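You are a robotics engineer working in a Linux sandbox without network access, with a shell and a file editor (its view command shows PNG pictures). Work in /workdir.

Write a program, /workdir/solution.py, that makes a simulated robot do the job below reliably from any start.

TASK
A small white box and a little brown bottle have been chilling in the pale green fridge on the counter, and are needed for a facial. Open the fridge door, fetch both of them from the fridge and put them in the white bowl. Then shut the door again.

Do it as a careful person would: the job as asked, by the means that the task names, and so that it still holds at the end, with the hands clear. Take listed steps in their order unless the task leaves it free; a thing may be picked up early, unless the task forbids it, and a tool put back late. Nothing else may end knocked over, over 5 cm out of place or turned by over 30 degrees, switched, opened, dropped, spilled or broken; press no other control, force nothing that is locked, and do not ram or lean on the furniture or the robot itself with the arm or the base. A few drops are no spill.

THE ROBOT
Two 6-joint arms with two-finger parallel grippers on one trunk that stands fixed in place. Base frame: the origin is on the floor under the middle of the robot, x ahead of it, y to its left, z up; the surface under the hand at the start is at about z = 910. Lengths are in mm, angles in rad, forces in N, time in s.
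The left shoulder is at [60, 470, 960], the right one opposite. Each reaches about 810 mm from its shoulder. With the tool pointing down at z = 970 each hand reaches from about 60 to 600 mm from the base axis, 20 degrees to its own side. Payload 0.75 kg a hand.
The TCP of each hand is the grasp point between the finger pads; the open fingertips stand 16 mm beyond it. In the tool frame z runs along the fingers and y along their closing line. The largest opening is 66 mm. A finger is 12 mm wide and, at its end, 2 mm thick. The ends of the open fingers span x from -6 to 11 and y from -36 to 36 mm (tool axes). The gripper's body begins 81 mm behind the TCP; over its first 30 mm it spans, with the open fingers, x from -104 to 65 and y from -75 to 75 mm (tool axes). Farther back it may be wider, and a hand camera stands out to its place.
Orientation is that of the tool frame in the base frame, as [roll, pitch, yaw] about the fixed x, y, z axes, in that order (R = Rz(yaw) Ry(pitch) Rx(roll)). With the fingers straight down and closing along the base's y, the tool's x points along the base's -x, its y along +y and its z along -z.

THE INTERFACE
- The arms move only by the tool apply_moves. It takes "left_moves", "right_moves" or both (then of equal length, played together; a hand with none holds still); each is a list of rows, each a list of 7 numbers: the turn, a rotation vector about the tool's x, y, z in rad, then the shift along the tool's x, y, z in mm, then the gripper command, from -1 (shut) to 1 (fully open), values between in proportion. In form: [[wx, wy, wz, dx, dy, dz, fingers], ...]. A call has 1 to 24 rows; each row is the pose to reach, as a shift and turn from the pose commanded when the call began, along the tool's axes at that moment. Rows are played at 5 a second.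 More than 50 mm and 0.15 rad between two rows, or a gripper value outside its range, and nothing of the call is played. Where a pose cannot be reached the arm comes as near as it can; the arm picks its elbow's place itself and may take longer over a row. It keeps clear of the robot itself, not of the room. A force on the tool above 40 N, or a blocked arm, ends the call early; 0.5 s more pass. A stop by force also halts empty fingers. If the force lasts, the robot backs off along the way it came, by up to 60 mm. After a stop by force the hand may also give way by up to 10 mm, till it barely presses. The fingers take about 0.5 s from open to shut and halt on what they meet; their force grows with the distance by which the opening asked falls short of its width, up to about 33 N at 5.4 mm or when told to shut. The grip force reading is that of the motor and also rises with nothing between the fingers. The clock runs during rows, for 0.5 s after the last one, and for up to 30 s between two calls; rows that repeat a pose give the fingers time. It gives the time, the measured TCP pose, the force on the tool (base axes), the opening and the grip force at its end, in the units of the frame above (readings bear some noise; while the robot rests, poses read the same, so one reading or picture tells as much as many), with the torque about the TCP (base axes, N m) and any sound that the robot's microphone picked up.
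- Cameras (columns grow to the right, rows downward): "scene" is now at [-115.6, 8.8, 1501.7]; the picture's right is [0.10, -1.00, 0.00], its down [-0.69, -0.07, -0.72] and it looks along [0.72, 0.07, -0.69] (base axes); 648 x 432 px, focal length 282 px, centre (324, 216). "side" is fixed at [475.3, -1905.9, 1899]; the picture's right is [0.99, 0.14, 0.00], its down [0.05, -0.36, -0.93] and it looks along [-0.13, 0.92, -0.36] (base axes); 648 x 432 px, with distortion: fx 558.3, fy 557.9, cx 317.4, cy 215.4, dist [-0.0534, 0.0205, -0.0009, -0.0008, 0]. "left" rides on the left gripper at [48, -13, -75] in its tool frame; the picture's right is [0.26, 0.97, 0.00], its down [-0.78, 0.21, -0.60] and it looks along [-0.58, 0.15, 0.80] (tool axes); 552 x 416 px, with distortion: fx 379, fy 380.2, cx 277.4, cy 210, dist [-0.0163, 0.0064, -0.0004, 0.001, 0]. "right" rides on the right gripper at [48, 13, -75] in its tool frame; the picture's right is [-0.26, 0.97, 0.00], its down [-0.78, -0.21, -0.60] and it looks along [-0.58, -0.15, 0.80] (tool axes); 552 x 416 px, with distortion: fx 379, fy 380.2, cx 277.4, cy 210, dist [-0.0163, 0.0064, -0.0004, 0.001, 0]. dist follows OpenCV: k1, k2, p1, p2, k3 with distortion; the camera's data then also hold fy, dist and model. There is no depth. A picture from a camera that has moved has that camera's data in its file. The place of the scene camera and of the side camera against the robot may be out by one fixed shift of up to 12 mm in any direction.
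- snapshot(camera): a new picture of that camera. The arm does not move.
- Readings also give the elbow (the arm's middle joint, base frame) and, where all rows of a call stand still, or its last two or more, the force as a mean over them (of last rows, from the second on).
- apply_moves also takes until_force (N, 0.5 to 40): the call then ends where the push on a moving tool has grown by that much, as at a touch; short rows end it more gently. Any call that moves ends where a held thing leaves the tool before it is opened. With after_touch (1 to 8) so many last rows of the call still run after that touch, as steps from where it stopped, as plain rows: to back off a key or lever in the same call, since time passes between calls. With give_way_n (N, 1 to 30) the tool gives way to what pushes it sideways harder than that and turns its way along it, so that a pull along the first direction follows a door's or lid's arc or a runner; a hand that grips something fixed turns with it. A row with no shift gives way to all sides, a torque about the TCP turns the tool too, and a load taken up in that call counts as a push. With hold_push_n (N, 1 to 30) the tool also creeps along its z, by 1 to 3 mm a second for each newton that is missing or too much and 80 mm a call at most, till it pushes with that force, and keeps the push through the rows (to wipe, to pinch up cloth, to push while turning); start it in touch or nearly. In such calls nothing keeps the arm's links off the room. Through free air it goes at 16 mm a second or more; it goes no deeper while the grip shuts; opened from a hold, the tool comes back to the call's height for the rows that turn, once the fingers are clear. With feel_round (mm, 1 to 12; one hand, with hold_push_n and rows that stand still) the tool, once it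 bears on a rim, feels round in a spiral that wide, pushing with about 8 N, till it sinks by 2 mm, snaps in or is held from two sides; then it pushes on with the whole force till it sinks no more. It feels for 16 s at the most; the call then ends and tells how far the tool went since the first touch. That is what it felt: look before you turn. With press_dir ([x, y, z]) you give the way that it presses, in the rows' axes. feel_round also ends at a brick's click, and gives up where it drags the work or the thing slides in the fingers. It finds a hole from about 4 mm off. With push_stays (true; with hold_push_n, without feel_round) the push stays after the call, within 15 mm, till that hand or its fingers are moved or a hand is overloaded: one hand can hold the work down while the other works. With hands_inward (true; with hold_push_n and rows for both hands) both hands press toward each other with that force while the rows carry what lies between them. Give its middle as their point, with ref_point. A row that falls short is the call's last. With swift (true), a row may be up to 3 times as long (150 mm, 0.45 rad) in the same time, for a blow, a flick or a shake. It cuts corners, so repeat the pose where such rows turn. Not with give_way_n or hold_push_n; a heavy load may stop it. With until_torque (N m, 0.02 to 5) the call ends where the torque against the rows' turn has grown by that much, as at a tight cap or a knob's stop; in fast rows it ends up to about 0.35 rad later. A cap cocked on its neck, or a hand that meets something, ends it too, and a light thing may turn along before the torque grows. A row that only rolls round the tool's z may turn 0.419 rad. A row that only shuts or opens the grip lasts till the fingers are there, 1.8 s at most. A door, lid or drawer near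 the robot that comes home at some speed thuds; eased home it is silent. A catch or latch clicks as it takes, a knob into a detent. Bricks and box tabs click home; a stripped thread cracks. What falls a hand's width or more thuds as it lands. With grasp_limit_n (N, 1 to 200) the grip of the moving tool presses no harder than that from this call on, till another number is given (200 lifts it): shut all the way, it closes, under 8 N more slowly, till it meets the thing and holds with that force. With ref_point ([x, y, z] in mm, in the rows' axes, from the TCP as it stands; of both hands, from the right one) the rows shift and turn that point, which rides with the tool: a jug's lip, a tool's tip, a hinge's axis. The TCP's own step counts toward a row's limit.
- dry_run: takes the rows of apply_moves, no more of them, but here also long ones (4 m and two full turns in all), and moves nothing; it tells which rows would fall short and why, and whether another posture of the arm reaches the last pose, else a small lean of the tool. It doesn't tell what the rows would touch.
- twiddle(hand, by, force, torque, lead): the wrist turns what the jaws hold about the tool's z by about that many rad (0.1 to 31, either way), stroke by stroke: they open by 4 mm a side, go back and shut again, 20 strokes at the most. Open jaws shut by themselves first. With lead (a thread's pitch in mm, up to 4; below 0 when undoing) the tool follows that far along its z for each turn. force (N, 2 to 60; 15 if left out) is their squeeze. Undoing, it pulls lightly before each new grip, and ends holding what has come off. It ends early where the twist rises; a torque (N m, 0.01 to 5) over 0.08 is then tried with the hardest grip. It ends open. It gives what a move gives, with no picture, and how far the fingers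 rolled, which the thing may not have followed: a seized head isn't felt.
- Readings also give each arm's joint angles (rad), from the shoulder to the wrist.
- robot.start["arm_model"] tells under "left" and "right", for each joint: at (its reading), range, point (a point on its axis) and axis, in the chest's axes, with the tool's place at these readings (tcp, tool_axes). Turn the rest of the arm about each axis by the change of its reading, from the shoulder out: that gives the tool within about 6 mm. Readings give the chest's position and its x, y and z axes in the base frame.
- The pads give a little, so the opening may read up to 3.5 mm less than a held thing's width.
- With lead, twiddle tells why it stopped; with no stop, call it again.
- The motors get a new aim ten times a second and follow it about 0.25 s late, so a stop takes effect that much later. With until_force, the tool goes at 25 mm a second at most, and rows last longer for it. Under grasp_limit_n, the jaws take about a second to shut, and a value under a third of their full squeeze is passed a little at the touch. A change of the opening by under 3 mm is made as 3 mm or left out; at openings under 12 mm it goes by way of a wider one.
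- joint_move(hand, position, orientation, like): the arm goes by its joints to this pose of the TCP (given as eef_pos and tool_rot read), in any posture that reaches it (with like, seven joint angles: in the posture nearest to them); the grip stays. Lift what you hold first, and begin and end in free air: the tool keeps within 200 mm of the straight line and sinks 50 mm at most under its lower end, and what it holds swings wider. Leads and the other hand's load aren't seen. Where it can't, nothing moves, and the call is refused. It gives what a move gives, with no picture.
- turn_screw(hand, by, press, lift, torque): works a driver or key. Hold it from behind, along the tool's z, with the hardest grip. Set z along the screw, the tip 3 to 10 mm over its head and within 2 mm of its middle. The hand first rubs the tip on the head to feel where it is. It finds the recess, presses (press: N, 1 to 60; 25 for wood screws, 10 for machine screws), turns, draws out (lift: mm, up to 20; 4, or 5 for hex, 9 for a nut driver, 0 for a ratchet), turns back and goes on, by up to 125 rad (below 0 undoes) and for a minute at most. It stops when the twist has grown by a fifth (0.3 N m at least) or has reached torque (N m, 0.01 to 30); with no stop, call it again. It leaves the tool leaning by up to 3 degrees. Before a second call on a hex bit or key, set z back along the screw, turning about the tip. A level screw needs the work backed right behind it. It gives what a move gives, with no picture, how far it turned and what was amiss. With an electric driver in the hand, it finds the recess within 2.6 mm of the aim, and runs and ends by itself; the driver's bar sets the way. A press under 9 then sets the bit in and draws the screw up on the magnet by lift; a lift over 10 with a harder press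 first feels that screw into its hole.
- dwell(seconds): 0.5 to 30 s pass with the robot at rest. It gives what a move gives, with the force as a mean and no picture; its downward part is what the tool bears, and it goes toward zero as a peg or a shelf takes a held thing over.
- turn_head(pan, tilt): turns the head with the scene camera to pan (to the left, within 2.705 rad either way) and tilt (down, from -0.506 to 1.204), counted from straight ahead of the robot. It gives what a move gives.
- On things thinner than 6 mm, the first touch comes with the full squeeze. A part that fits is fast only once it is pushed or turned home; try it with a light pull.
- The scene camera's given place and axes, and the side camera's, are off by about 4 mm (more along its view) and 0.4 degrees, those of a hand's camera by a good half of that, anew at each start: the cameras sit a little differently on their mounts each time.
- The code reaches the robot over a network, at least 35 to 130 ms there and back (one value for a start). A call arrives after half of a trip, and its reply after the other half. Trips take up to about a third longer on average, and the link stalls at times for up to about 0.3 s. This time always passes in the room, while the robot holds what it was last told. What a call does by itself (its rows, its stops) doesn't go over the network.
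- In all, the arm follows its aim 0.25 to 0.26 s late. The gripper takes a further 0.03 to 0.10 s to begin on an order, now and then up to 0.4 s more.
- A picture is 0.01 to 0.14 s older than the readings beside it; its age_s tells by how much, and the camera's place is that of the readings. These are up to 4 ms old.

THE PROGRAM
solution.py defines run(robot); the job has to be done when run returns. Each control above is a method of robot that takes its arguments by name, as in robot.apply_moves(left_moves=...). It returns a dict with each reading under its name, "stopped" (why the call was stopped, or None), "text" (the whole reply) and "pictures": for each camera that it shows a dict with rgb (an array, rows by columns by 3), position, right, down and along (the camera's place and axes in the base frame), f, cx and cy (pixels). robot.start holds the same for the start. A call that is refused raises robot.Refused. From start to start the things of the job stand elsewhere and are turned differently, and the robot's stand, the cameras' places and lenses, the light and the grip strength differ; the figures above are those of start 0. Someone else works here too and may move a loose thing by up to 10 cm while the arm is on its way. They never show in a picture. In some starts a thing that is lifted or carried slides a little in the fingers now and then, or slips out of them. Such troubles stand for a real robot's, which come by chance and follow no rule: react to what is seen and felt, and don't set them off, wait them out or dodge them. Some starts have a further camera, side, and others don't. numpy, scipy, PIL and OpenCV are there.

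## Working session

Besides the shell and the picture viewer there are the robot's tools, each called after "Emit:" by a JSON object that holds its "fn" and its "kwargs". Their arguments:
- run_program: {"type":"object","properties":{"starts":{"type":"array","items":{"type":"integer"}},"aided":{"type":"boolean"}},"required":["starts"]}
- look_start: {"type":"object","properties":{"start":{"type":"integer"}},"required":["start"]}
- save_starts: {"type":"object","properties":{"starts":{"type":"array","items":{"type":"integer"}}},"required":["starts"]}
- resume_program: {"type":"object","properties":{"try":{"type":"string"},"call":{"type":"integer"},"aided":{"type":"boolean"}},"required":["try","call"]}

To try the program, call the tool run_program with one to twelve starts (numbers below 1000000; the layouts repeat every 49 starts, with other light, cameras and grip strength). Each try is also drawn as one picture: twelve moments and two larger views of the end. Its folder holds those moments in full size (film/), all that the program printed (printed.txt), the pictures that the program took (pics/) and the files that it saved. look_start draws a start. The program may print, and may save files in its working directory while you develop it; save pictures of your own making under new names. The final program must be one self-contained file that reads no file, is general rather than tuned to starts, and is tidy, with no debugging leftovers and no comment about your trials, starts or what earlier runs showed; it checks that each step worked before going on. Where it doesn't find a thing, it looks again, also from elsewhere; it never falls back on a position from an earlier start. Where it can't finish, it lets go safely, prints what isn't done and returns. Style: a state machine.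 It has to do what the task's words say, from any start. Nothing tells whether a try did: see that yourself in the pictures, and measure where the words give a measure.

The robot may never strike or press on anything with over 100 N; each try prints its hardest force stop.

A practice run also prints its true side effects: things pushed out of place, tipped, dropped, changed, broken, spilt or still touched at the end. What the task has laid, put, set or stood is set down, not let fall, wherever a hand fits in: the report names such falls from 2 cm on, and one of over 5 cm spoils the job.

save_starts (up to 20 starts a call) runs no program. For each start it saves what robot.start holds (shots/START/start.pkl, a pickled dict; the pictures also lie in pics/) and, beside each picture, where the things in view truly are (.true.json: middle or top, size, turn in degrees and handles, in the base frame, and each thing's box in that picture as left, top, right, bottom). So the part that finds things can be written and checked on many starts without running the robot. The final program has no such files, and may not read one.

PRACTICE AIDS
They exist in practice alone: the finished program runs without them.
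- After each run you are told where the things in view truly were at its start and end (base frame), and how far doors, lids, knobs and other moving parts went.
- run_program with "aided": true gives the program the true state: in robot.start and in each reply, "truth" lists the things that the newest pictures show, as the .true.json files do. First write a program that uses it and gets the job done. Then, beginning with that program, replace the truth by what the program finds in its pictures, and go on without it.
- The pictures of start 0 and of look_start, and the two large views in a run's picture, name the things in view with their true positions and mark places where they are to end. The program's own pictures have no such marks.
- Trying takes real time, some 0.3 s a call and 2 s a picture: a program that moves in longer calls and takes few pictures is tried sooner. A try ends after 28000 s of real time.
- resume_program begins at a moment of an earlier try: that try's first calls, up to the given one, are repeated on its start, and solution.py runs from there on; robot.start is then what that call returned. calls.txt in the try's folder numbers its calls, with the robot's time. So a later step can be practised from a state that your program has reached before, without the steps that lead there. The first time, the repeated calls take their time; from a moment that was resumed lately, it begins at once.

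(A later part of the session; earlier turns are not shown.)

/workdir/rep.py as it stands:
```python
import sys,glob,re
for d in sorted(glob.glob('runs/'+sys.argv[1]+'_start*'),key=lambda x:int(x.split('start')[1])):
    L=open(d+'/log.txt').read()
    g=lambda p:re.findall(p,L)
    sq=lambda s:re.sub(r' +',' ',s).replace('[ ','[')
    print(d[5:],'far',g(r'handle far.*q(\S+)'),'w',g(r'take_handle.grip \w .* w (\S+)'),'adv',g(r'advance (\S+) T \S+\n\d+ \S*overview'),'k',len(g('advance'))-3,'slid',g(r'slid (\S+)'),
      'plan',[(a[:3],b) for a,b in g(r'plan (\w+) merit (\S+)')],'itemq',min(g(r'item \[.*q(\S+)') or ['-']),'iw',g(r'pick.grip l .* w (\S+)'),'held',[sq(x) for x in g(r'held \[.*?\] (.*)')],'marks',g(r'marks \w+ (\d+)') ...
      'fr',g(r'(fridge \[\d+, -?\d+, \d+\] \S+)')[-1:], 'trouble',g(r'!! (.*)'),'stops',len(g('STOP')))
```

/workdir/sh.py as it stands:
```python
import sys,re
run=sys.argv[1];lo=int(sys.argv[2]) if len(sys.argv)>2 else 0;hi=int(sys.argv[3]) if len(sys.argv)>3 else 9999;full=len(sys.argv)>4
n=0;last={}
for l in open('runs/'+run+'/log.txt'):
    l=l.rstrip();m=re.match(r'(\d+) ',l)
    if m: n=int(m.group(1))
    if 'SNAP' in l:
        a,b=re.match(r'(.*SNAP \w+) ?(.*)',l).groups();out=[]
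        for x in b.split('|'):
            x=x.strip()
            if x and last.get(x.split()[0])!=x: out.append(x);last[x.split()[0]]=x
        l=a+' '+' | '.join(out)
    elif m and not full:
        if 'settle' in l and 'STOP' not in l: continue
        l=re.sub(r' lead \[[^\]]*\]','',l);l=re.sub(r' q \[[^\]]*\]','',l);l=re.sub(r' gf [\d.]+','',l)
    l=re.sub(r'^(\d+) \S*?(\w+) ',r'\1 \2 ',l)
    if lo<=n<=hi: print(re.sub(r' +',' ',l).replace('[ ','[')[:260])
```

Emit:
{"fn": "run_program", "kwargs": {"starts": [1,2,3,4,5,6,7,10,26,29,46,48], "aided": true}}

```text
start 1: the program ran to its end; ended at 146 s after 113 calls; force stops 0; side effects: none; picture: runs/019_start1/film.png
truly, at the start (base frame, mm): skincare fridge door middle [513.0, 1.0, 1070.0], turned to 0.0 degrees (shut 0.0, open 115.0); manicure soak bowl middle [487.0, 298.0, 938.0], turned -177.0 degrees
truly, at the end (base frame, mm): skincare fridge door middle [512.0, -22.0, 1070.0], turned to 0.0 degrees (shut 0.0, open 115.0); lavender oil bottle middle [512.0, 299.0, 961.0], turned 112.0 degrees; manicure soak bowl middle [487.0, 298.0, 938.0], turned -177.0 degrees; eye gel box middle [467.0, 297.0, 966.0], turned 100.0 degrees; cooling globe middle [450.0, 460.0, 972.0], turned 90.0 degrees; coconut oil bottle middle [480.0, 560.0, 979.0], turned -90.0 degrees; almond oil bottle middle [480.0, 660.0, 979.0], turned -90.0 degrees; cooling globe middle [570.0, 460.0, 972.0], turned 90.0 degrees
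truly, parts that move: skincare fridge door turns from 0 (shut) to 115 (open) degrees: 0 at the start, 0 to 96.4 on the way, 0 at the end; jade roller stone turns from 0 (shut) to 360 (open) degrees: 1.6 at the start, 1.6 to 1.6 on the way, 1.6 at the end; massage oil warmer power switch turns from -10 (shut) to 10 (open) degrees: -10 at the start, -10 to -10 on the way, -10 at the end
Both are in the bowl and the door is shut.

start 2: the program ran to its end; ended at 151 s after 111 calls; force stops 0; side effects: eye gel box was let fall 2 cm into its place; picture: runs/019_start2/film.png
truly, at the start (base frame, mm): skincare fridge door middle [463.0, -49.0, 1070.0], turned to 0.0 degrees (shut 0.0, open 115.0); manicure soak bowl middle [403.0, 282.0, 938.0], turned -23.0 degrees; coconut oil bottle middle [430.0, 510.0, 979.0], turned -90.0 degrees; cooling globe middle [400.0, 410.0, 972.0], turned 90.0 degrees; almond oil bottle middle [430.0, 610.0, 979.0], turned -90.0 degrees; cooling globe middle [520.0, 410.0, 972.0], turned 90.0 degrees; teal wax pot middle [400.0, 730.0, 954.0], turned 90.0 degrees; jade roller stone middle [550.0, 295.0, 921.0], turned to 1.6 degrees (shut 0.0, open 360.0); skincare fridge middle [620.0, -50.0, 1065.0], turned -90.0 degrees; massage oil warmer power switch middle [626.0, 555.0, 945.0], turned to -10.0 degrees (shut -10.0, open 10.0); jade roller middle [550.0, 233.0, 918.0], turned 180.0 degrees; massage oil warmer middle [680.0, 550.0, 965.0], turned -90.0 degrees
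truly, at the end (base frame, mm): skincare fridge door middle [462.0, -53.0, 1070.0], turned to 0.0 degrees (shut 0.0, open 115.0); lavender oil bottle middle [412.0, 289.0, 960.0], turned 95.0 degrees; manicure soak bowl middle [403.0, 282.0, 938.0], turned -23.0 degrees; eye gel box middle [380.0, 284.0, 966.0], turned 96.0 degrees; coconut oil bottle middle [430.0, 510.0, 979.0], turned -90.0 degrees; cooling globe middle [400.0, 410.0, 972.0], turned 90.0 degrees; almond oil bottle middle [430.0, 610.0, 979.0], turned -90.0 degrees; cooling globe middle [520.0, 410.0, 972.0], turned 90.0 degrees; teal wax pot middle [400.0, 730.0, 954.0], turned 90.0 degrees; jade roller stone middle [550.0, 295.0, 921.0], turned to 1.6 degrees (shut 0.0, open 360.0); skincare fridge power switch middle [531.0, -192.0, 960.0], turned to -10.0 degrees (shut -10.0, open 10.0)
truly, parts that move: skincare fridge door turns from 0 (shut) to 115 (open) degrees: 0 at the start, 0 to 97 on the way, 0 at the end; jade roller stone turns from 0 (shut) to 360 (open) degrees: 1.6 at the start, 1.6 to 1.6 on the way, 1.6 at the end; massage oil warmer power switch turns from -10 (shut) to 10 (open) degrees: -10 at the start, -10 to -10 on the way, -10 at the end; skincare fridge power switch turns from -10 (shut) to 10 (open) degrees: -10 at the start, -10 to -10 on the way, -10 at the end
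Both are in the bowl and the door is shut.

start 3: the program ran to its end; ended at 147 s after 114 calls; force stops 0; side effects: none; picture: runs/019_start3/film.png
truly, at the start (base frame, mm): skincare fridge door middle [463.0, -49.0, 1070.0], turned to 0.0 degrees (shut 0.0, open 115.0); manicure soak bowl middle [388.0, 195.0, 938.0], turned 4.0 degrees; skincare fridge power switch middle [530.0, -189.0, 960.0], turned to -10.0 degrees (shut -10.0, open 10.0); skincare fridge middle [620.0, -50.0, 1065.0], turned -90.0 degrees; jade roller middle [550.0, 233.0, 918.0], turned 180.0 degrees; cooling globe middle [400.0, 410.0, 972.0], turned 90.0 degrees; jade roller stone middle [550.0, 295.0, 921.0], turned to 1.6 degrees (shut 0.0, open 360.0)
truly, at the end (base frame, mm): skincare fridge door middle [462.0, -60.0, 1070.0], turned to 0.0 degrees (shut 0.0, open 115.0); lavender oil bottle middle [411.0, 191.0, 960.0], turned 86.0 degrees; manicure soak bowl middle [388.0, 195.0, 938.0], turned 4.0 degrees; eye gel box middle [373.0, 200.0, 966.0], turned 81.0 degrees; coconut oil bottle middle [430.0, 510.0, 979.0], turned -90.0 degrees; cooling globe middle [400.0, 410.0, 972.0], turned 90.0 degrees; almond oil bottle middle [430.0, 610.0, 979.0], turned -90.0 degrees; cooling globe middle [520.0, 410.0, 972.0], turned 90.0 degrees; teal wax pot middle [400.0, 730.0, 954.0], turned 90.0 degrees; jade roller stone middle [550.0, 295.0, 921.0], turned to 1.6 degrees (shut 0.0, open 360.0); skincare fridge power switch middle [536.0, -197.0, 960.0], turned to -10.0 degrees (shut -10.0, open 10.0)
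truly, parts that move: skincare fridge door turns from 0 (shut) to 115 (open) degrees: 0 at the start, 0 to 96.9 on the way, 0 at the end; skincare fridge power switch turns from -10 (shut) to 10 (open) degrees: -10 at the start, -10 to -10 on the way, -10 at the end; jade roller stone turns from 0 (shut) to 360 (open) degrees: 1.6 at the start, 1.6 to 1.6 on the way, 1.6 at the end; massage oil warmer power switch turns from -10 (shut) to 10 (open) degrees: -10 at the start, -10 to -10 on the way, -10 at the end
Both are in the bowl and the door is shut.

start 4: the program ran to its end; ended at 146 s after 113 calls; force stops 0; side effects: none; picture: runs/019_start4/film.png
truly, at the start (base frame, mm): skincare fridge door middle [513.0, 51.0, 1070.0], turned to 0.0 degrees (shut 0.0, open 115.0); manicure soak bowl middle [412.0, 376.0, 938.0], turned 51.0 degrees; jade roller middle [600.0, 333.0, 918.0], turned 180.0 degrees; skincare fridge middle [670.0, 50.0, 1065.0], turned -90.0 degrees; cooling globe middle [450.0, 510.0, 972.0], turned 90.0 degrees; jade roller stone middle [600.0, 395.0, 921.0], turned to 1.6 degrees (shut 0.0, open 360.0)
truly, at the end (base frame, mm): skincare fridge door middle [516.0, 21.0, 1070.0], turned to 0.0 degrees (shut 0.0, open 115.0); lavender oil bottle middle [435.0, 377.0, 960.0], turned 121.0 degrees; manicure soak bowl middle [412.0, 376.0, 938.0], turned 51.0 degrees; eye gel box middle [399.0, 371.0, 966.0], turned 107.0 degrees; cooling globe middle [450.0, 510.0, 972.0], turned 90.0 degrees; coconut oil bottle middle [480.0, 610.0, 979.0], turned -90.0 degrees; cooling globe middle [570.0, 510.0, 972.0], turned 90.0 degrees; almond oil bottle middle [480.0, 710.0, 979.0], turned -90.0 degrees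; jade roller stone middle [600.0, 395.0, 921.0], turned to 1.6 degrees (shut 0.0, open 360.0)
truly, parts that move: skincare fridge door turns from 0 (shut) to 115 (open) degrees: 0 at the start, 0 to 96.7 on the way, 0 at the end; jade roller stone turns from 0 (shut) to 360 (open) degrees: 1.6 at the start, 1.6 to 1.6 on the way, 1.6 at the end; massage oil warmer power switch turns from -10 (shut) to 10 (open) degrees: -10 at the start, -10 to -10 on the way, -10 at the end
Both are in the bowl and the door is shut.

start 5: the program ran to its end; ended at 194 s after 152 calls; force stops 0; side effects: none; picture: runs/019_start5/film.png
truly, at the start (base frame, mm): skincare fridge door middle [463.0, -49.0, 1070.0], turned to 0.0 degrees (shut 0.0, open 115.0); manicure soak bowl middle [414.0, 183.0, 938.0], turned 96.0 degrees; coconut oil bottle middle [430.0, 510.0, 979.0], turned -90.0 degrees; cooling globe middle [400.0, 410.0, 972.0], turned 90.0 degrees; almond oil bottle middle [430.0, 610.0, 979.0], turned -90.0 degrees; cooling globe middle [520.0, 410.0, 972.0], turned 90.0 degrees; skincare fridge power switch middle [530.0, -189.0, 960.0], turned to -10.0 degrees (shut -10.0, open 10.0); teal wax pot middle [400.0, 730.0, 954.0], turned 90.0 degrees; jade roller stone middle [550.0, 295.0, 921.0], turned to 1.6 degrees (shut 0.0, open 360.0); massage oil warmer power switch middle [626.0, 555.0, 945.0], turned to -10.0 degrees (shut -10.0, open 10.0); skincare fridge middle [620.0, -50.0, 1065.0], turned -90.0 degrees; jade roller middle [550.0, 233.0, 918.0], turned -180.0 degrees; massage oil warmer middle [680.0, 550.0, 965.0], turned -90.0 degrees
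truly, at the end (base frame, mm): skincare fridge door middle [462.0, -51.0, 1070.0], turned to 0.0 degrees (shut 0.0, open 115.0); lavender oil bottle middle [436.0, 174.0, 950.0], turned 80.0 degrees; manicure soak bowl middle [414.0, 183.0, 938.0], turned 96.0 degrees; eye gel box middle [419.0, 200.0, 965.0], turned -111.0 degrees; coconut oil bottle middle [430.0, 510.0, 979.0], turned -90.0 degrees; cooling globe middle [400.0, 410.0, 972.0], turned 90.0 degrees; almond oil bottle middle [430.0, 610.0, 979.0], turned -90.0 degrees; cooling globe middle [520.0, 410.0, 972.0], turned 90.0 degrees; teal wax pot middle [400.0, 730.0, 954.0], turned 90.0 degrees; jade roller stone middle [550.0, 295.0, 921.0], turned to 1.6 degrees (shut 0.0, open 360.0); skincare fridge power switch middle [530.0, -190.0, 960.0], turned to -10.0 degrees (shut -10.0, open 10.0)
truly, parts that move: skincare fridge door turns from 0 (shut) to 115 (open) degrees: 0 at the start, 0 to 95.3 on the way, 0 at the end; skincare fridge power switch turns from -10 (shut) to 10 (open) degrees: -10 at the start, -10 to -10 on the way, -10 at the end; jade roller stone turns from 0 (shut) to 360 (open) degrees: 1.6 at the start, 1.6 to 1.6 on the way, 1.6 at the end; massage oil warmer power switch turns from -10 (shut) to 10 (open) degrees: -10 at the start, -10 to -10 on the way, -10 at the end; right warming counter cupboard door turns from 0 (shut) to 94 (open) degrees: 0 at the start, 0 to 0 on the way, 0 at the end
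pick: the box slipped out of the fingers
pick: the fingers missed the box
Both are in the bowl and the door is shut.

start 6: the program ran to its end; ended at 153 s after 113 calls; force stops 0; side effects: none; picture: runs/019_start6/film.png
truly, at the start (base frame, mm): skincare fridge door middle [463.0, -49.0, 1070.0], turned to 0.0 degrees (shut 0.0, open 115.0); manicure soak bowl middle [347.0, 194.0, 938.0], turned -43.0 degrees; coconut oil bottle middle [430.0, 510.0, 979.0], turned -90.0 degrees; cooling globe middle [400.0, 410.0, 972.0], turned 90.0 degrees; almond oil bottle middle [430.0, 610.0, 979.0], turned -90.0 degrees; skincare fridge power switch middle [530.0, -189.0, 960.0], turned to -10.0 degrees (shut -10.0, open 10.0); cooling globe middle [520.0, 410.0, 972.0], turned 90.0 degrees; teal wax pot middle [400.0, 730.0, 954.0], turned 90.0 degrees; skincare fridge middle [620.0, -50.0, 1065.0], turned -90.0 degrees; jade roller stone middle [550.0, 295.0, 921.0], turned to 1.6 degrees (shut 0.0, open 360.0); massage oil warmer power switch middle [626.0, 555.0, 945.0], turned to -10.0 degrees (shut -10.0, open 10.0); jade roller middle [550.0, 233.0, 918.0], turned 180.0 degrees; massage oil warmer middle [680.0, 550.0, 965.0], turned -90.0 degrees
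truly, at the end (base frame, mm): skincare fridge door middle [463.0, -55.0, 1070.0], turned to 0.0 degrees (shut 0.0, open 115.0); lavender oil bottle middle [354.0, 169.0, 960.0], turned 83.0 degrees; manicure soak bowl middle [347.0, 194.0, 938.0], turned -43.0 degrees; eye gel box middle [325.0, 200.0, 966.0], turned 70.0 degrees; coconut oil bottle middle [430.0, 510.0, 979.0], turned -90.0 degrees; cooling globe middle [400.0, 410.0, 972.0], turned 90.0 degrees; almond oil bottle middle [430.0, 610.0, 979.0], turned -90.0 degrees; cooling globe middle [520.0, 410.0, 972.0], turned 90.0 degrees; teal wax pot middle [400.0, 730.0, 954.0], turned 90.0 degrees; jade roller stone middle [550.0, 295.0, 921.0], turned to 1.6 degrees (shut 0.0, open 360.0); skincare fridge power switch middle [533.0, -193.0, 960.0], turned to -10.0 degrees (shut -10.0, open 10.0)
truly, parts that move: skincare fridge door turns from 0 (shut) to 115 (open) degrees: 0 at the start, 0 to 96.8 on the way, 0 at the end; skincare fridge power switch turns from -10 (shut) to 10 (open) degrees: -10 at the start, -10 to -10 on the way, -10 at the end; jade roller stone turns from 0 (shut) to 360 (open) degrees: 1.6 at the start, 1.6 to 1.6 on the way, 1.6 at the end; massage oil warmer power switch turns from -10 (shut) to 10 (open) degrees: -10 at the start, -10 to -10 on the way, -10 at the end
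Both are in the bowl and the door is shut.

start 7: the program ran to its end; ended at 227 s after 171 calls; force stops 0; side effects: none; picture: runs/019_start7/film.png
truly, at the start (base frame, mm): skincare fridge door middle [463.0, -49.0, 1070.0], turned to 0.0 degrees (shut 0.0, open 115.0); manicure soak bowl middle [341.0, 279.0, 938.0], turned -6.0 degrees; coconut oil bottle middle [430.0, 510.0, 979.0], turned -90.0 degrees; cooling globe middle [400.0, 410.0, 972.0], turned 90.0 degrees; almond oil bottle middle [430.0, 610.0, 979.0], turned -90.0 degrees; cooling globe middle [520.0, 410.0, 972.0], turned 90.0 degrees; teal wax pot middle [400.0, 730.0, 954.0], turned 90.0 degrees; skincare fridge middle [620.0, -50.0, 1065.0], turned -90.0 degrees; jade roller stone middle [550.0, 295.0, 921.0], turned to 1.6 degrees (shut 0.0, open 360.0); massage oil warmer power switch middle [626.0, 555.0, 945.0], turned to -10.0 degrees (shut -10.0, open 10.0); jade roller middle [550.0, 233.0, 918.0], turned -180.0 degrees; massage oil warmer middle [680.0, 550.0, 965.0], turned -90.0 degrees
truly, at the end (base frame, mm): skincare fridge door middle [459.0, -56.0, 1070.0], turned to 0.0 degrees (shut 0.0, open 115.0); lavender oil bottle middle [361.0, 287.0, 960.0], turned 127.0 degrees; manicure soak bowl middle [341.0, 279.0, 938.0], turned -6.0 degrees; eye gel box middle [328.0, 284.0, 966.0], turned 87.0 degrees; coconut oil bottle middle [430.0, 510.0, 979.0], turned -90.0 degrees; cooling globe middle [400.0, 410.0, 972.0], turned 90.0 degrees; almond oil bottle middle [430.0, 610.0, 979.0], turned -90.0 degrees; cooling globe middle [520.0, 410.0, 972.0], turned 90.0 degrees; teal wax pot middle [400.0, 730.0, 954.0], turned 90.0 degrees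; jade roller stone middle [550.0, 295.0, 921.0], turned to 1.6 degrees (shut 0.0, open 360.0)
truly, parts that move: skincare fridge door turns from 0 (shut) to 115 (open) degrees: 0 at the start, 0 to 96.5 on the way, 0 at the end; jade roller stone turns from 0 (shut) to 360 (open) degrees: 1.6 at the start, 1.6 to 1.6 on the way, 1.6 at the end; massage oil warmer power switch turns from -10 (shut) to 10 (open) degrees: -10 at the start, -10 to -10 on the way, -10 at the end
open_door: the fingers missed the top of the fridge
pick: the box isn't where it was
pick: the box isn't where it was
pick: the box isn't where it was
pick: the box isn't where it was
Both are in the bowl and the door is shut.

start 10: the program ran to its end; ended at 146 s after 111 calls; force stops 1, the hardest at 40 N; side effects: none; picture: runs/019_start10/film.png
truly, at the start (base frame, mm): skincare fridge door middle [463.0, -149.0, 1070.0], turned to 0.0 degrees (shut 0.0, open 115.0); manicure soak bowl middle [345.0, 131.0, 938.0], turned 146.0 degrees; almond oil bottle middle [430.0, 510.0, 979.0], turned -90.0 degrees; coconut oil bottle middle [430.0, 410.0, 979.0], turned -90.0 degrees; cooling globe middle [400.0, 310.0, 972.0], turned 90.0 degrees; teal wax pot middle [400.0, 630.0, 954.0], turned 90.0 degrees; skincare fridge power switch middle [530.0, -289.0, 960.0], turned to -10.0 degrees (shut -10.0, open 10.0); cooling globe middle [520.0, 310.0, 972.0], turned 90.0 degrees; skincare fridge middle [620.0, -150.0, 1065.0], turned -90.0 degrees; massage oil warmer power switch middle [626.0, 455.0, 945.0], turned to -10.0 degrees (shut -10.0, open 10.0); massage oil warmer middle [680.0, 450.0, 965.0], turned -90.0 degrees
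truly, at the end (base frame, mm): skincare fridge door middle [461.0, -146.0, 1070.0], turned to 0.0 degrees (shut 0.0, open 115.0); lavender oil bottle middle [404.0, 111.0, 958.0], turned 74.0 degrees; manicure soak bowl middle [362.0, 129.0, 938.0], turned 144.0 degrees; eye gel box middle [329.0, 136.0, 970.0], turned 122.0 degrees; coconut oil bottle middle [430.0, 410.0, 979.0], turned -90.0 degrees; almond oil bottle middle [430.0, 510.0, 979.0], turned -90.0 degrees; cooling globe middle [400.0, 310.0, 972.0], turned 90.0 degrees; teal wax pot middle [400.0, 630.0, 954.0], turned 90.0 degrees; cooling globe middle [520.0, 310.0, 972.0], turned 90.0 degrees; massage oil warmer power switch middle [626.0, 455.0, 945.0], turned to -10.0 degrees (shut -10.0, open 10.0)
truly, parts that move: skincare fridge door turns from 0 (shut) to 115 (open) degrees: 0 at the start, 0 to 96 on the way, 0 at the end; skincare fridge power switch turns from -10 (shut) to 10 (open) degrees: -10 at the start, -10 to -10 on the way, -10 at the end; massage oil warmer power switch turns from -10 (shut) to 10 (open) degrees: -10 at the start, -10 to -10 on the way, -10 at the end; jade roller stone turns from 0 (shut) to 360 (open) degrees: 1.6 at the start, 1.6 to 1.6 on the way, 1.6 at the end
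Both are in the bowl and the door is shut.

start 26: the program ran to its end; ended at 190 s after 162 calls; force stops 0; side effects: none; picture: runs/019_start26/film.png
truly, at the start (base frame, mm): skincare fridge door middle [563.0, 51.0, 1070.0], turned to 0.0 degrees (shut 0.0, open 115.0); manicure soak bowl middle [487.0, 214.0, 938.0], turned 103.0 degrees; cooling globe middle [500.0, 510.0, 972.0], turned 90.0 degrees
truly, at the end (base frame, mm): skincare fridge door middle [562.0, 52.0, 1070.0], turned to 0.0 degrees (shut 0.0, open 115.0); manicure soak bowl middle [475.0, 253.0, 938.0], turned 104.0 degrees; eye gel box middle [463.0, 240.0, 966.0], turned 92.0 degrees; cooling globe middle [500.0, 510.0, 972.0], turned 90.0 degrees; coconut oil bottle middle [530.0, 610.0, 979.0], turned -90.0 degrees; almond oil bottle middle [530.0, 710.0, 979.0], turned -90.0 degrees; cooling globe middle [620.0, 510.0, 972.0], turned 90.0 degrees
truly, parts that move: skincare fridge door turns from 0 (shut) to 115 (open) degrees: 0 at the start, 0 to 96.7 on the way, 0 at the end; jade roller stone turns from 0 (shut) to 360 (open) degrees: 1.6 at the start, 1.6 to 1.6 on the way, 1.6 at the end
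Both are in the bowl and the door is shut.

start 29: the program ran to its end; ended at 140 s after 112 calls; force stops 0; side effects: none; picture: runs/019_start29/film.png
truly, at the start (base frame, mm): skincare fridge door middle [513.0, -99.0, 1070.0], turned to 0.0 degrees (shut 0.0, open 115.0); manicure soak bowl middle [405.0, 193.0, 938.0], turned -114.0 degrees; coconut oil bottle middle [480.0, 460.0, 979.0], turned -90.0 degrees; almond oil bottle middle [480.0, 560.0, 979.0], turned -90.0 degrees; cooling globe middle [450.0, 360.0, 972.0], turned 90.0 degrees; teal wax pot middle [450.0, 680.0, 954.0], turned 90.0 degrees; cooling globe middle [570.0, 360.0, 972.0], turned 90.0 degrees; skincare fridge middle [670.0, -100.0, 1065.0], turned -90.0 degrees; massage oil warmer power switch middle [676.0, 505.0, 945.0], turned to -10.0 degrees (shut -10.0, open 10.0); jade roller stone middle [600.0, 245.0, 921.0], turned to 1.6 degrees (shut 0.0, open 360.0)
truly, at the end (base frame, mm): skincare fridge door middle [510.0, -94.0, 1070.0], turned to 0.0 degrees (shut 0.0, open 115.0); lavender oil bottle middle [429.0, 190.0, 961.0], turned 96.0 degrees; manicure soak bowl middle [405.0, 193.0, 938.0], turned -114.0 degrees; eye gel box middle [391.0, 198.0, 966.0], turned 116.0 degrees; coconut oil bottle middle [480.0, 460.0, 979.0], turned -90.0 degrees; cooling globe middle [450.0, 360.0, 972.0], turned 90.0 degrees; almond oil bottle middle [480.0, 560.0, 979.0], turned -90.0 degrees; teal wax pot middle [450.0, 680.0, 954.0], turned 90.0 degrees; cooling globe middle [570.0, 360.0, 972.0], turned 90.0 degrees
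truly, parts that move: skincare fridge door turns from 0 (shut) to 115 (open) degrees: 0 at the start, 0 to 93.8 on the way, 0 at the end; massage oil warmer power switch turns from -10 (shut) to 10 (open) degrees: -10 at the start, -10 to -10 on the way, -10 at the end; jade roller stone turns from 0 (shut) to 360 (open) degrees: 1.6 at the start, 1.6 to 1.6 on the way, 1.6 at the end
Both are in the bowl and the door is shut.

start 46: the program ran to its end; ended at 123 s after 104 calls; force stops 0; side effects: none; picture: runs/019_start46/film.png
truly, at the start (base frame, mm): skincare fridge door middle [463.0, -49.0, 1070.0], turned to 0.0 degrees (shut 0.0, open 115.0); manicure soak bowl middle [429.0, 246.0, 938.0], turned -179.0 degrees; skincare fridge power switch middle [530.0, -189.0, 960.0], turned to -10.0 degrees (shut -10.0, open 10.0); skincare fridge middle [620.0, -50.0, 1065.0], turned -90.0 degrees; jade roller middle [550.0, 233.0, 918.0], turned 180.0 degrees; cooling globe middle [400.0, 410.0, 972.0], turned 90.0 degrees; jade roller stone middle [550.0, 295.0, 921.0], turned to 1.6 degrees (shut 0.0, open 360.0)
truly, at the end (base frame, mm): skincare fridge door middle [461.0, -55.0, 1070.0], turned to 0.0 degrees (shut 0.0, open 115.0); lavender oil bottle middle [434.0, 251.0, 961.0], turned 89.0 degrees; manicure soak bowl middle [429.0, 246.0, 938.0], turned -180.0 degrees; coconut oil bottle middle [430.0, 510.0, 979.0], turned -90.0 degrees; cooling globe middle [400.0, 410.0, 972.0], turned 90.0 degrees; almond oil bottle middle [430.0, 610.0, 979.0], turned -90.0 degrees; cooling globe middle [520.0, 410.0, 972.0], turned 90.0 degrees; teal wax pot middle [400.0, 730.0, 954.0], turned 90.0 degrees; jade roller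 stone middle [550.0, 295.0, 921.0], turned to 1.6 degrees (shut 0.0, open 360.0); skincare fridge power switch middle [533.0, -193.0, 960.0], turned to -10.0 degrees (shut -10.0, open 10.0)
truly, parts that move: skincare fridge door turns from 0 (shut) to 115 (open) degrees: 0 at the start, 0 to 96.6 on the way, 0 at the end; skincare fridge power switch turns from -10 (shut) to 10 (open) degrees: -10 at the start, -10 to -10 on the way, -10 at the end; jade roller stone turns from 0 (shut) to 360 (open) degrees: 1.6 at the start, 1.6 to 1.6 on the way, 1.6 at the end; massage oil warmer power switch turns from -10 (shut) to 10 (open) degrees: -10 at the start, -10 to -10 on the way, -10 at the end
pick: it found no way there; nothing moved
pick: it found no way there; nothing moved
pick: it found no way there; nothing moved
pick: it found no way there; nothing moved
pick: it found no way there; nothing moved
Not done: the box is not in the bowl

start 48: the program ran to its end; ended at 36 s after 28 calls; force stops 0; side effects: none; picture: runs/019_start48/film.png
truly, at the start (base frame, mm): skincare fridge door middle [563.0, 51.0, 1070.0], turned to 0.0 degrees (shut 0.0, open 115.0); manicure soak bowl middle [463.0, 212.0, 938.0], turned -107.0 degrees
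truly, at the end (base frame, mm): skincare fridge door middle [563.0, 51.0, 1070.0], turned to 0.0 degrees (shut 0.0, open 115.0); manicure soak bowl middle [463.0, 212.0, 938.0], turned -107.0 degrees; jade roller middle [650.0, 333.0, 918.0], turned 180.0 degrees; jade roller stone middle [650.0, 395.0, 921.0], turned to 1.6 degrees (shut 0.0, open 360.0); cooling globe middle [500.0, 510.0, 972.0], turned 90.0 degrees; cooling globe middle [620.0, 510.0, 972.0], turned 90.0 degrees; skincare fridge middle [720.0, 50.0, 1065.0], turned -90.0 degrees; coconut oil bottle middle [530.0, 610.0, 979.0], turned -90.0 degrees
truly, parts that move: skincare fridge door turns from 0 (shut) to 115 (open) degrees: 0 at the start, 0 to 0 on the way, 0 at the end; jade roller stone turns from 0 (shut) to 360 (open) degrees: 1.6 at the start, 1.6 to 1.6 on the way, 1.6 at the end
clear_way: the hand's camera doesn't show the bowl
clear_way: the hand's camera doesn't show the bowl
clear_way: the hand's camera doesn't show the bowl
clear_way: the hand's camera doesn't show the bowl
Not done: the bottle is not in the bowl; the box is not in the bowl; the door may not be shut
```

```bash
cd /workdir && python3 rep.py 019 | cut -c1-520; python3 sh.py 019_start48 0 14 | cut -c1-200; python3 sh.py 019_start46 | grep -B8 -m1 '!! pick' | cut -c1-200
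```

```text
019_start1 far ['0.59'] w ['11.7', '11.7'] adv ['30.1'] k 5 slid ['2.7'] plan [('bot', '7.9'), ('box', '15.3')] itemq 0.57 iw ['11.4', '35.4'] held ['[-1.8 -0.2 1.1] q0.46', '[4.9 -1.4 1.1] q0.65'] marks ['1985', '2349'] shut ['True angle -3.1'] fr ['fridge [668, 1, 1065] -90.0'] trouble [] stops 0
019_start2 far ['0.95'] w ['11.8', '11.8'] adv ['30.1'] k 4 slid ['0.4'] plan [('bot', '6.3'), ('box', '11.7')] itemq 0.60 iw ['11.8', '34.6'] held ['[-0.2 -2.2 2.1] q0.46', '[7.3 -3. -0.2] q0.64'] marks ['2675', '1969'] shut ['True angle 0.9'] fr ['fridge [619, -51, 1065] -89.0'] trouble [] stops 0
019_start3 far ['0.95'] w ['9.1', '8.4'] adv ['29.5'] k 4 slid ['0.0'] plan [('bot', '7.4'), ('box', '11.2')] itemq 0.61 iw ['11.9', '34.6'] held ['[-2.2 -1.8 2.2] q0.49', '[4.2 -2.2 -1. ] q0.58'] marks ['2480', '2171'] shut ['True angle 2.0'] fr ['fridge [619, -49, 1065] -90.0'] trouble [] stops 0
019_start4 far ['0.80'] w ['9.9', '9.1'] adv ['30.5'] k 9 slid ['1.8'] plan [('bot', '7.7'), ('box', '15.4')] itemq 0.58 iw ['12.5', '36.1'] held ['[1.2 -1.3 -2. ] q0.50', '[7. -0.8 -1.6] q0.53'] marks ['2218', '6836'] shut ['True angle -2.9'] fr ['fridge [667, 51, 1065] -89.0'] trouble [] stops 0
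019_start5 far ['0.74'] w ['8.5', '9.0'] adv ['32.6'] k 4 slid ['0.6'] plan [('bot', '6.6'), ('box', '15.1'), ('box', '15.9'), ('box', '15.9')] itemq 0.46 iw ['11.5', '34.6', '0.0', '35.5'] held ['[-1.6 0.3 -2. ] q0.48', '[-7.5 -14.5 -15. ] q0.22'] marks ['2552', '4873'] shut ['True angle 0.6'] fr ['fridge [619, -49, 1065] -90.0'] trouble ['pick: the box slipped out of the fingers', 'pick: the fingers missed the box'] stops 1
019_start6 far ['0.89'] w ['10.7', '8.7'] adv ['32.0'] k 3 slid ['0.5'] plan [('bot', '6.6'), ('box', '15.1')] itemq 0.60 iw ['16.5', '37.4'] held ['[3.4 4.9 0.6] q0.53', '[5.6 2.2 -3. ] q0.64'] marks ['1096', '2852'] shut ['True angle 1.4'] fr ['fridge [620, -49, 1065] -90.0'] trouble [] stops 1
019_start7 far ['0.91', '0.94'] w ['11.8', '11.5', '11.5'] adv ['30.7'] k 5 slid ['4.1'] plan [('bot', '6.8'), ('box', '11.5'), ('box', '11.4'), ('box', '11.6'), ('box', '11.9'), ('box', '11.7')] itemq 0.28 iw ['12.6', '35.0'] held ['[2.9 -1.9 3.5] q0.49', '[6.4 -30.6 8. ] q0.36'] marks ['2683', '2160'] shut ['True angle -0.4'] fr ['fridge [616, -52, 1065] -88.0'] trouble ['open_door: the fingers missed the top of the fridge', "pick: the box isn't where it was", "pick: the box isn't where it was", "pick: the box is
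019_start10 far ['0.92'] w ['11.7', '11.7'] adv ['30.4'] k 3 slid ['4.8'] plan [('bot', '1.6'), ('box', '-6.4')] itemq 0.56 iw ['11.7', '44.7'] held ['[1.3 2. -0.6] q0.50', '[26.3 -37.2 6.4] q0.31'] marks ['1135', '744'] shut ['True angle -2.3'] fr ['fridge [619, -150, 1065] -91.0'] trouble [] stops 1
019_start26 far ['0.96', '0.83', '0.96'] w ['11.2', '11.2', '8.8', '10.8'] adv ['33.2'] k 7 slid ['0.7'] plan [('bot', '7.0'), ('box', '15.4')] itemq 0.64 iw ['11.2', '36.0'] held ['[0.2 -0.3 -2.3] q0.50', '[12.2 -1.9 1. ] q0.24'] marks ['2195', '2681'] shut ['True angle 0.8'] fr ['fridge [719, 50, 1065] -90.0'] trouble [] stops 0
019_start29 far ['0.84'] w ['8.2', '8.2'] adv ['30.6'] k 4 slid ['3.1'] plan [('bot', '4.7'), ('box', '-3.8')] itemq 0.51 iw ['12.0', '42.8'] held ['[2.3 -1.1 -0.8] q0.51', '[39.4 -28.9 -2. ] q0.27'] marks ['2573', '1681'] shut ['True angle -1.2'] fr ['fridge [667, -99, 1065] -92.0'] trouble [] stops 0
019_start46 far ['0.95'] w ['12.2', '11.9'] adv ['29.6'] k 4 slid ['0.0'] plan [('bot', '4.4'), ('box', '11.8'), ('box', '11.8'), ('box', '11.8'), ('box', '12.7'), ('box', '12.7')] itemq 0.64 iw ['12.4'] held ['[-0.8 0.5 -0.9] q0.47'] marks ['2564'] shut ['True angle 1.8'] fr ['fridge [618, -51, 1065] -88.0'] trouble ['pick: it found no way there; nothing moved', 'pick: it found no way there; nothing moved', 'pick: it found no way there; nothing moved', 'pick: it found no way there; nothing moved', 'pick: it found 
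019_start48 far [] w [] adv [] k -3 slid [] plan [] itemq - iw [] held [] marks [] shut [] fr ['fridge [720, 50, 1065] -90.0'] trouble ["clear_way: the hand's camera doesn't show the bowl", "clear_way: the hand's camera doesn't show the bowl", "clear_way: the hand's camera doesn't show the bowl", "clear_way: the hand's camera doesn't show the bowl"] stops 0
== survey
1 travel l t2 at [260.9 453.7 1203. ] err [0.9 3.7 3. ] F [7.4 -2.4 11.5] w 66.1
2 travel r t4 at [262.3 -450.3 1201.2] err [2.3 -0.3 1.2] F [4.5 -0.3 4.5] w 66.1
4 overview SNAP scene door [563, 51, 1070] 0.0 | bowl [463, 212, 938] -107.0
 fridge [719.8 51.4 910. ] -0.2 q0.79 s0.63
 see_bowl [464.7 212.6 910. ] q1.00 s0.68
5 sight_bowl l t10 at [381.2 277.7 1104.2] err [-38.8 59.2 44.2] F [-1.7 2.2 5.4] w 66.1
6 sight_bowl l t11 at [381.5 277.2 1104.2] err [-38.5 58.7 44.2] F [0.9 1.6 7.4] w 66.1
7 look SNAP left fridge [720, 50, 1065] -90.0
 sight_bowl [-4.1 1.1 1.3] q0.99
== clear_way
 lack 35.7
8 joint_move l t14 at [263.9 449.4 1196.8] err [-156.1 230.9 136.8] F [2.1 -2.3 -6.7] w 66.1
9 clear_way l t16 at [447.8 260.3 1077.2] err [-0.2 3.4 -4.1] F [-15.1 9.9 -9.4] w 66.1
10 look SNAP left 
 rim [-6.3 -9.3 2.6] q0.55
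!! clear_way: the hand's camera doesn't show the bowl
== regain_door
11 travel l t18 at [266.5 448.2 1197.9] err [6.5 -1.8 -2.1] F [5.1 -1.5 3.6] w 66.1
12 travel r t19 at [261.6 -449.9 1202.3] err [1.6 0.1 2.3] F [3.8 -0.9 2.4] w 66.1
13 overview SNAP scene 
 see_door [550. -80.1 910. ] -0.5 q0.72 s0.49
 see_cabinet [696.2 51.1 910. ] 0.3 q0.69 s0.34
== clear_way
 lack 35.5
14 travel l t20 at [265.4 449.3 1198.1] err [5.4 -0.7 -1.9] F [6.6 -2.2 2.9] w 66.1
 see_in_fridge box [482.3 -71.3 1010.5] s0.26
 see_anywhere box False False 923 [628. 532. 962.5] [0. 0. 1.] s0.23
 see_anywhere box False True 851 [644. 512. 926.5] [0.3 1. 0. ] s0.34
 see_anywhere box True False 446 [469.2 24.6 1010.5] [0. 0. 1.] s0.02
 see_anywhere box True True 774 [465.7 -19.5 974.5] [-0.5 0.9 0. ] s0.24
== pick
 plan box merit 11.8 0 50.0 room 14 stretch 579
66 travel l t88 at [270.7 303.8 1185.9] err [-9.3 3.8 -14.1] F [4.3 -4.5 -5.2] w 65.9
!! pick: it found no way there; nothing movedException ignored on flushing sys.stdout:
BrokenPipeError: [Errno 32] Broken pipe
```

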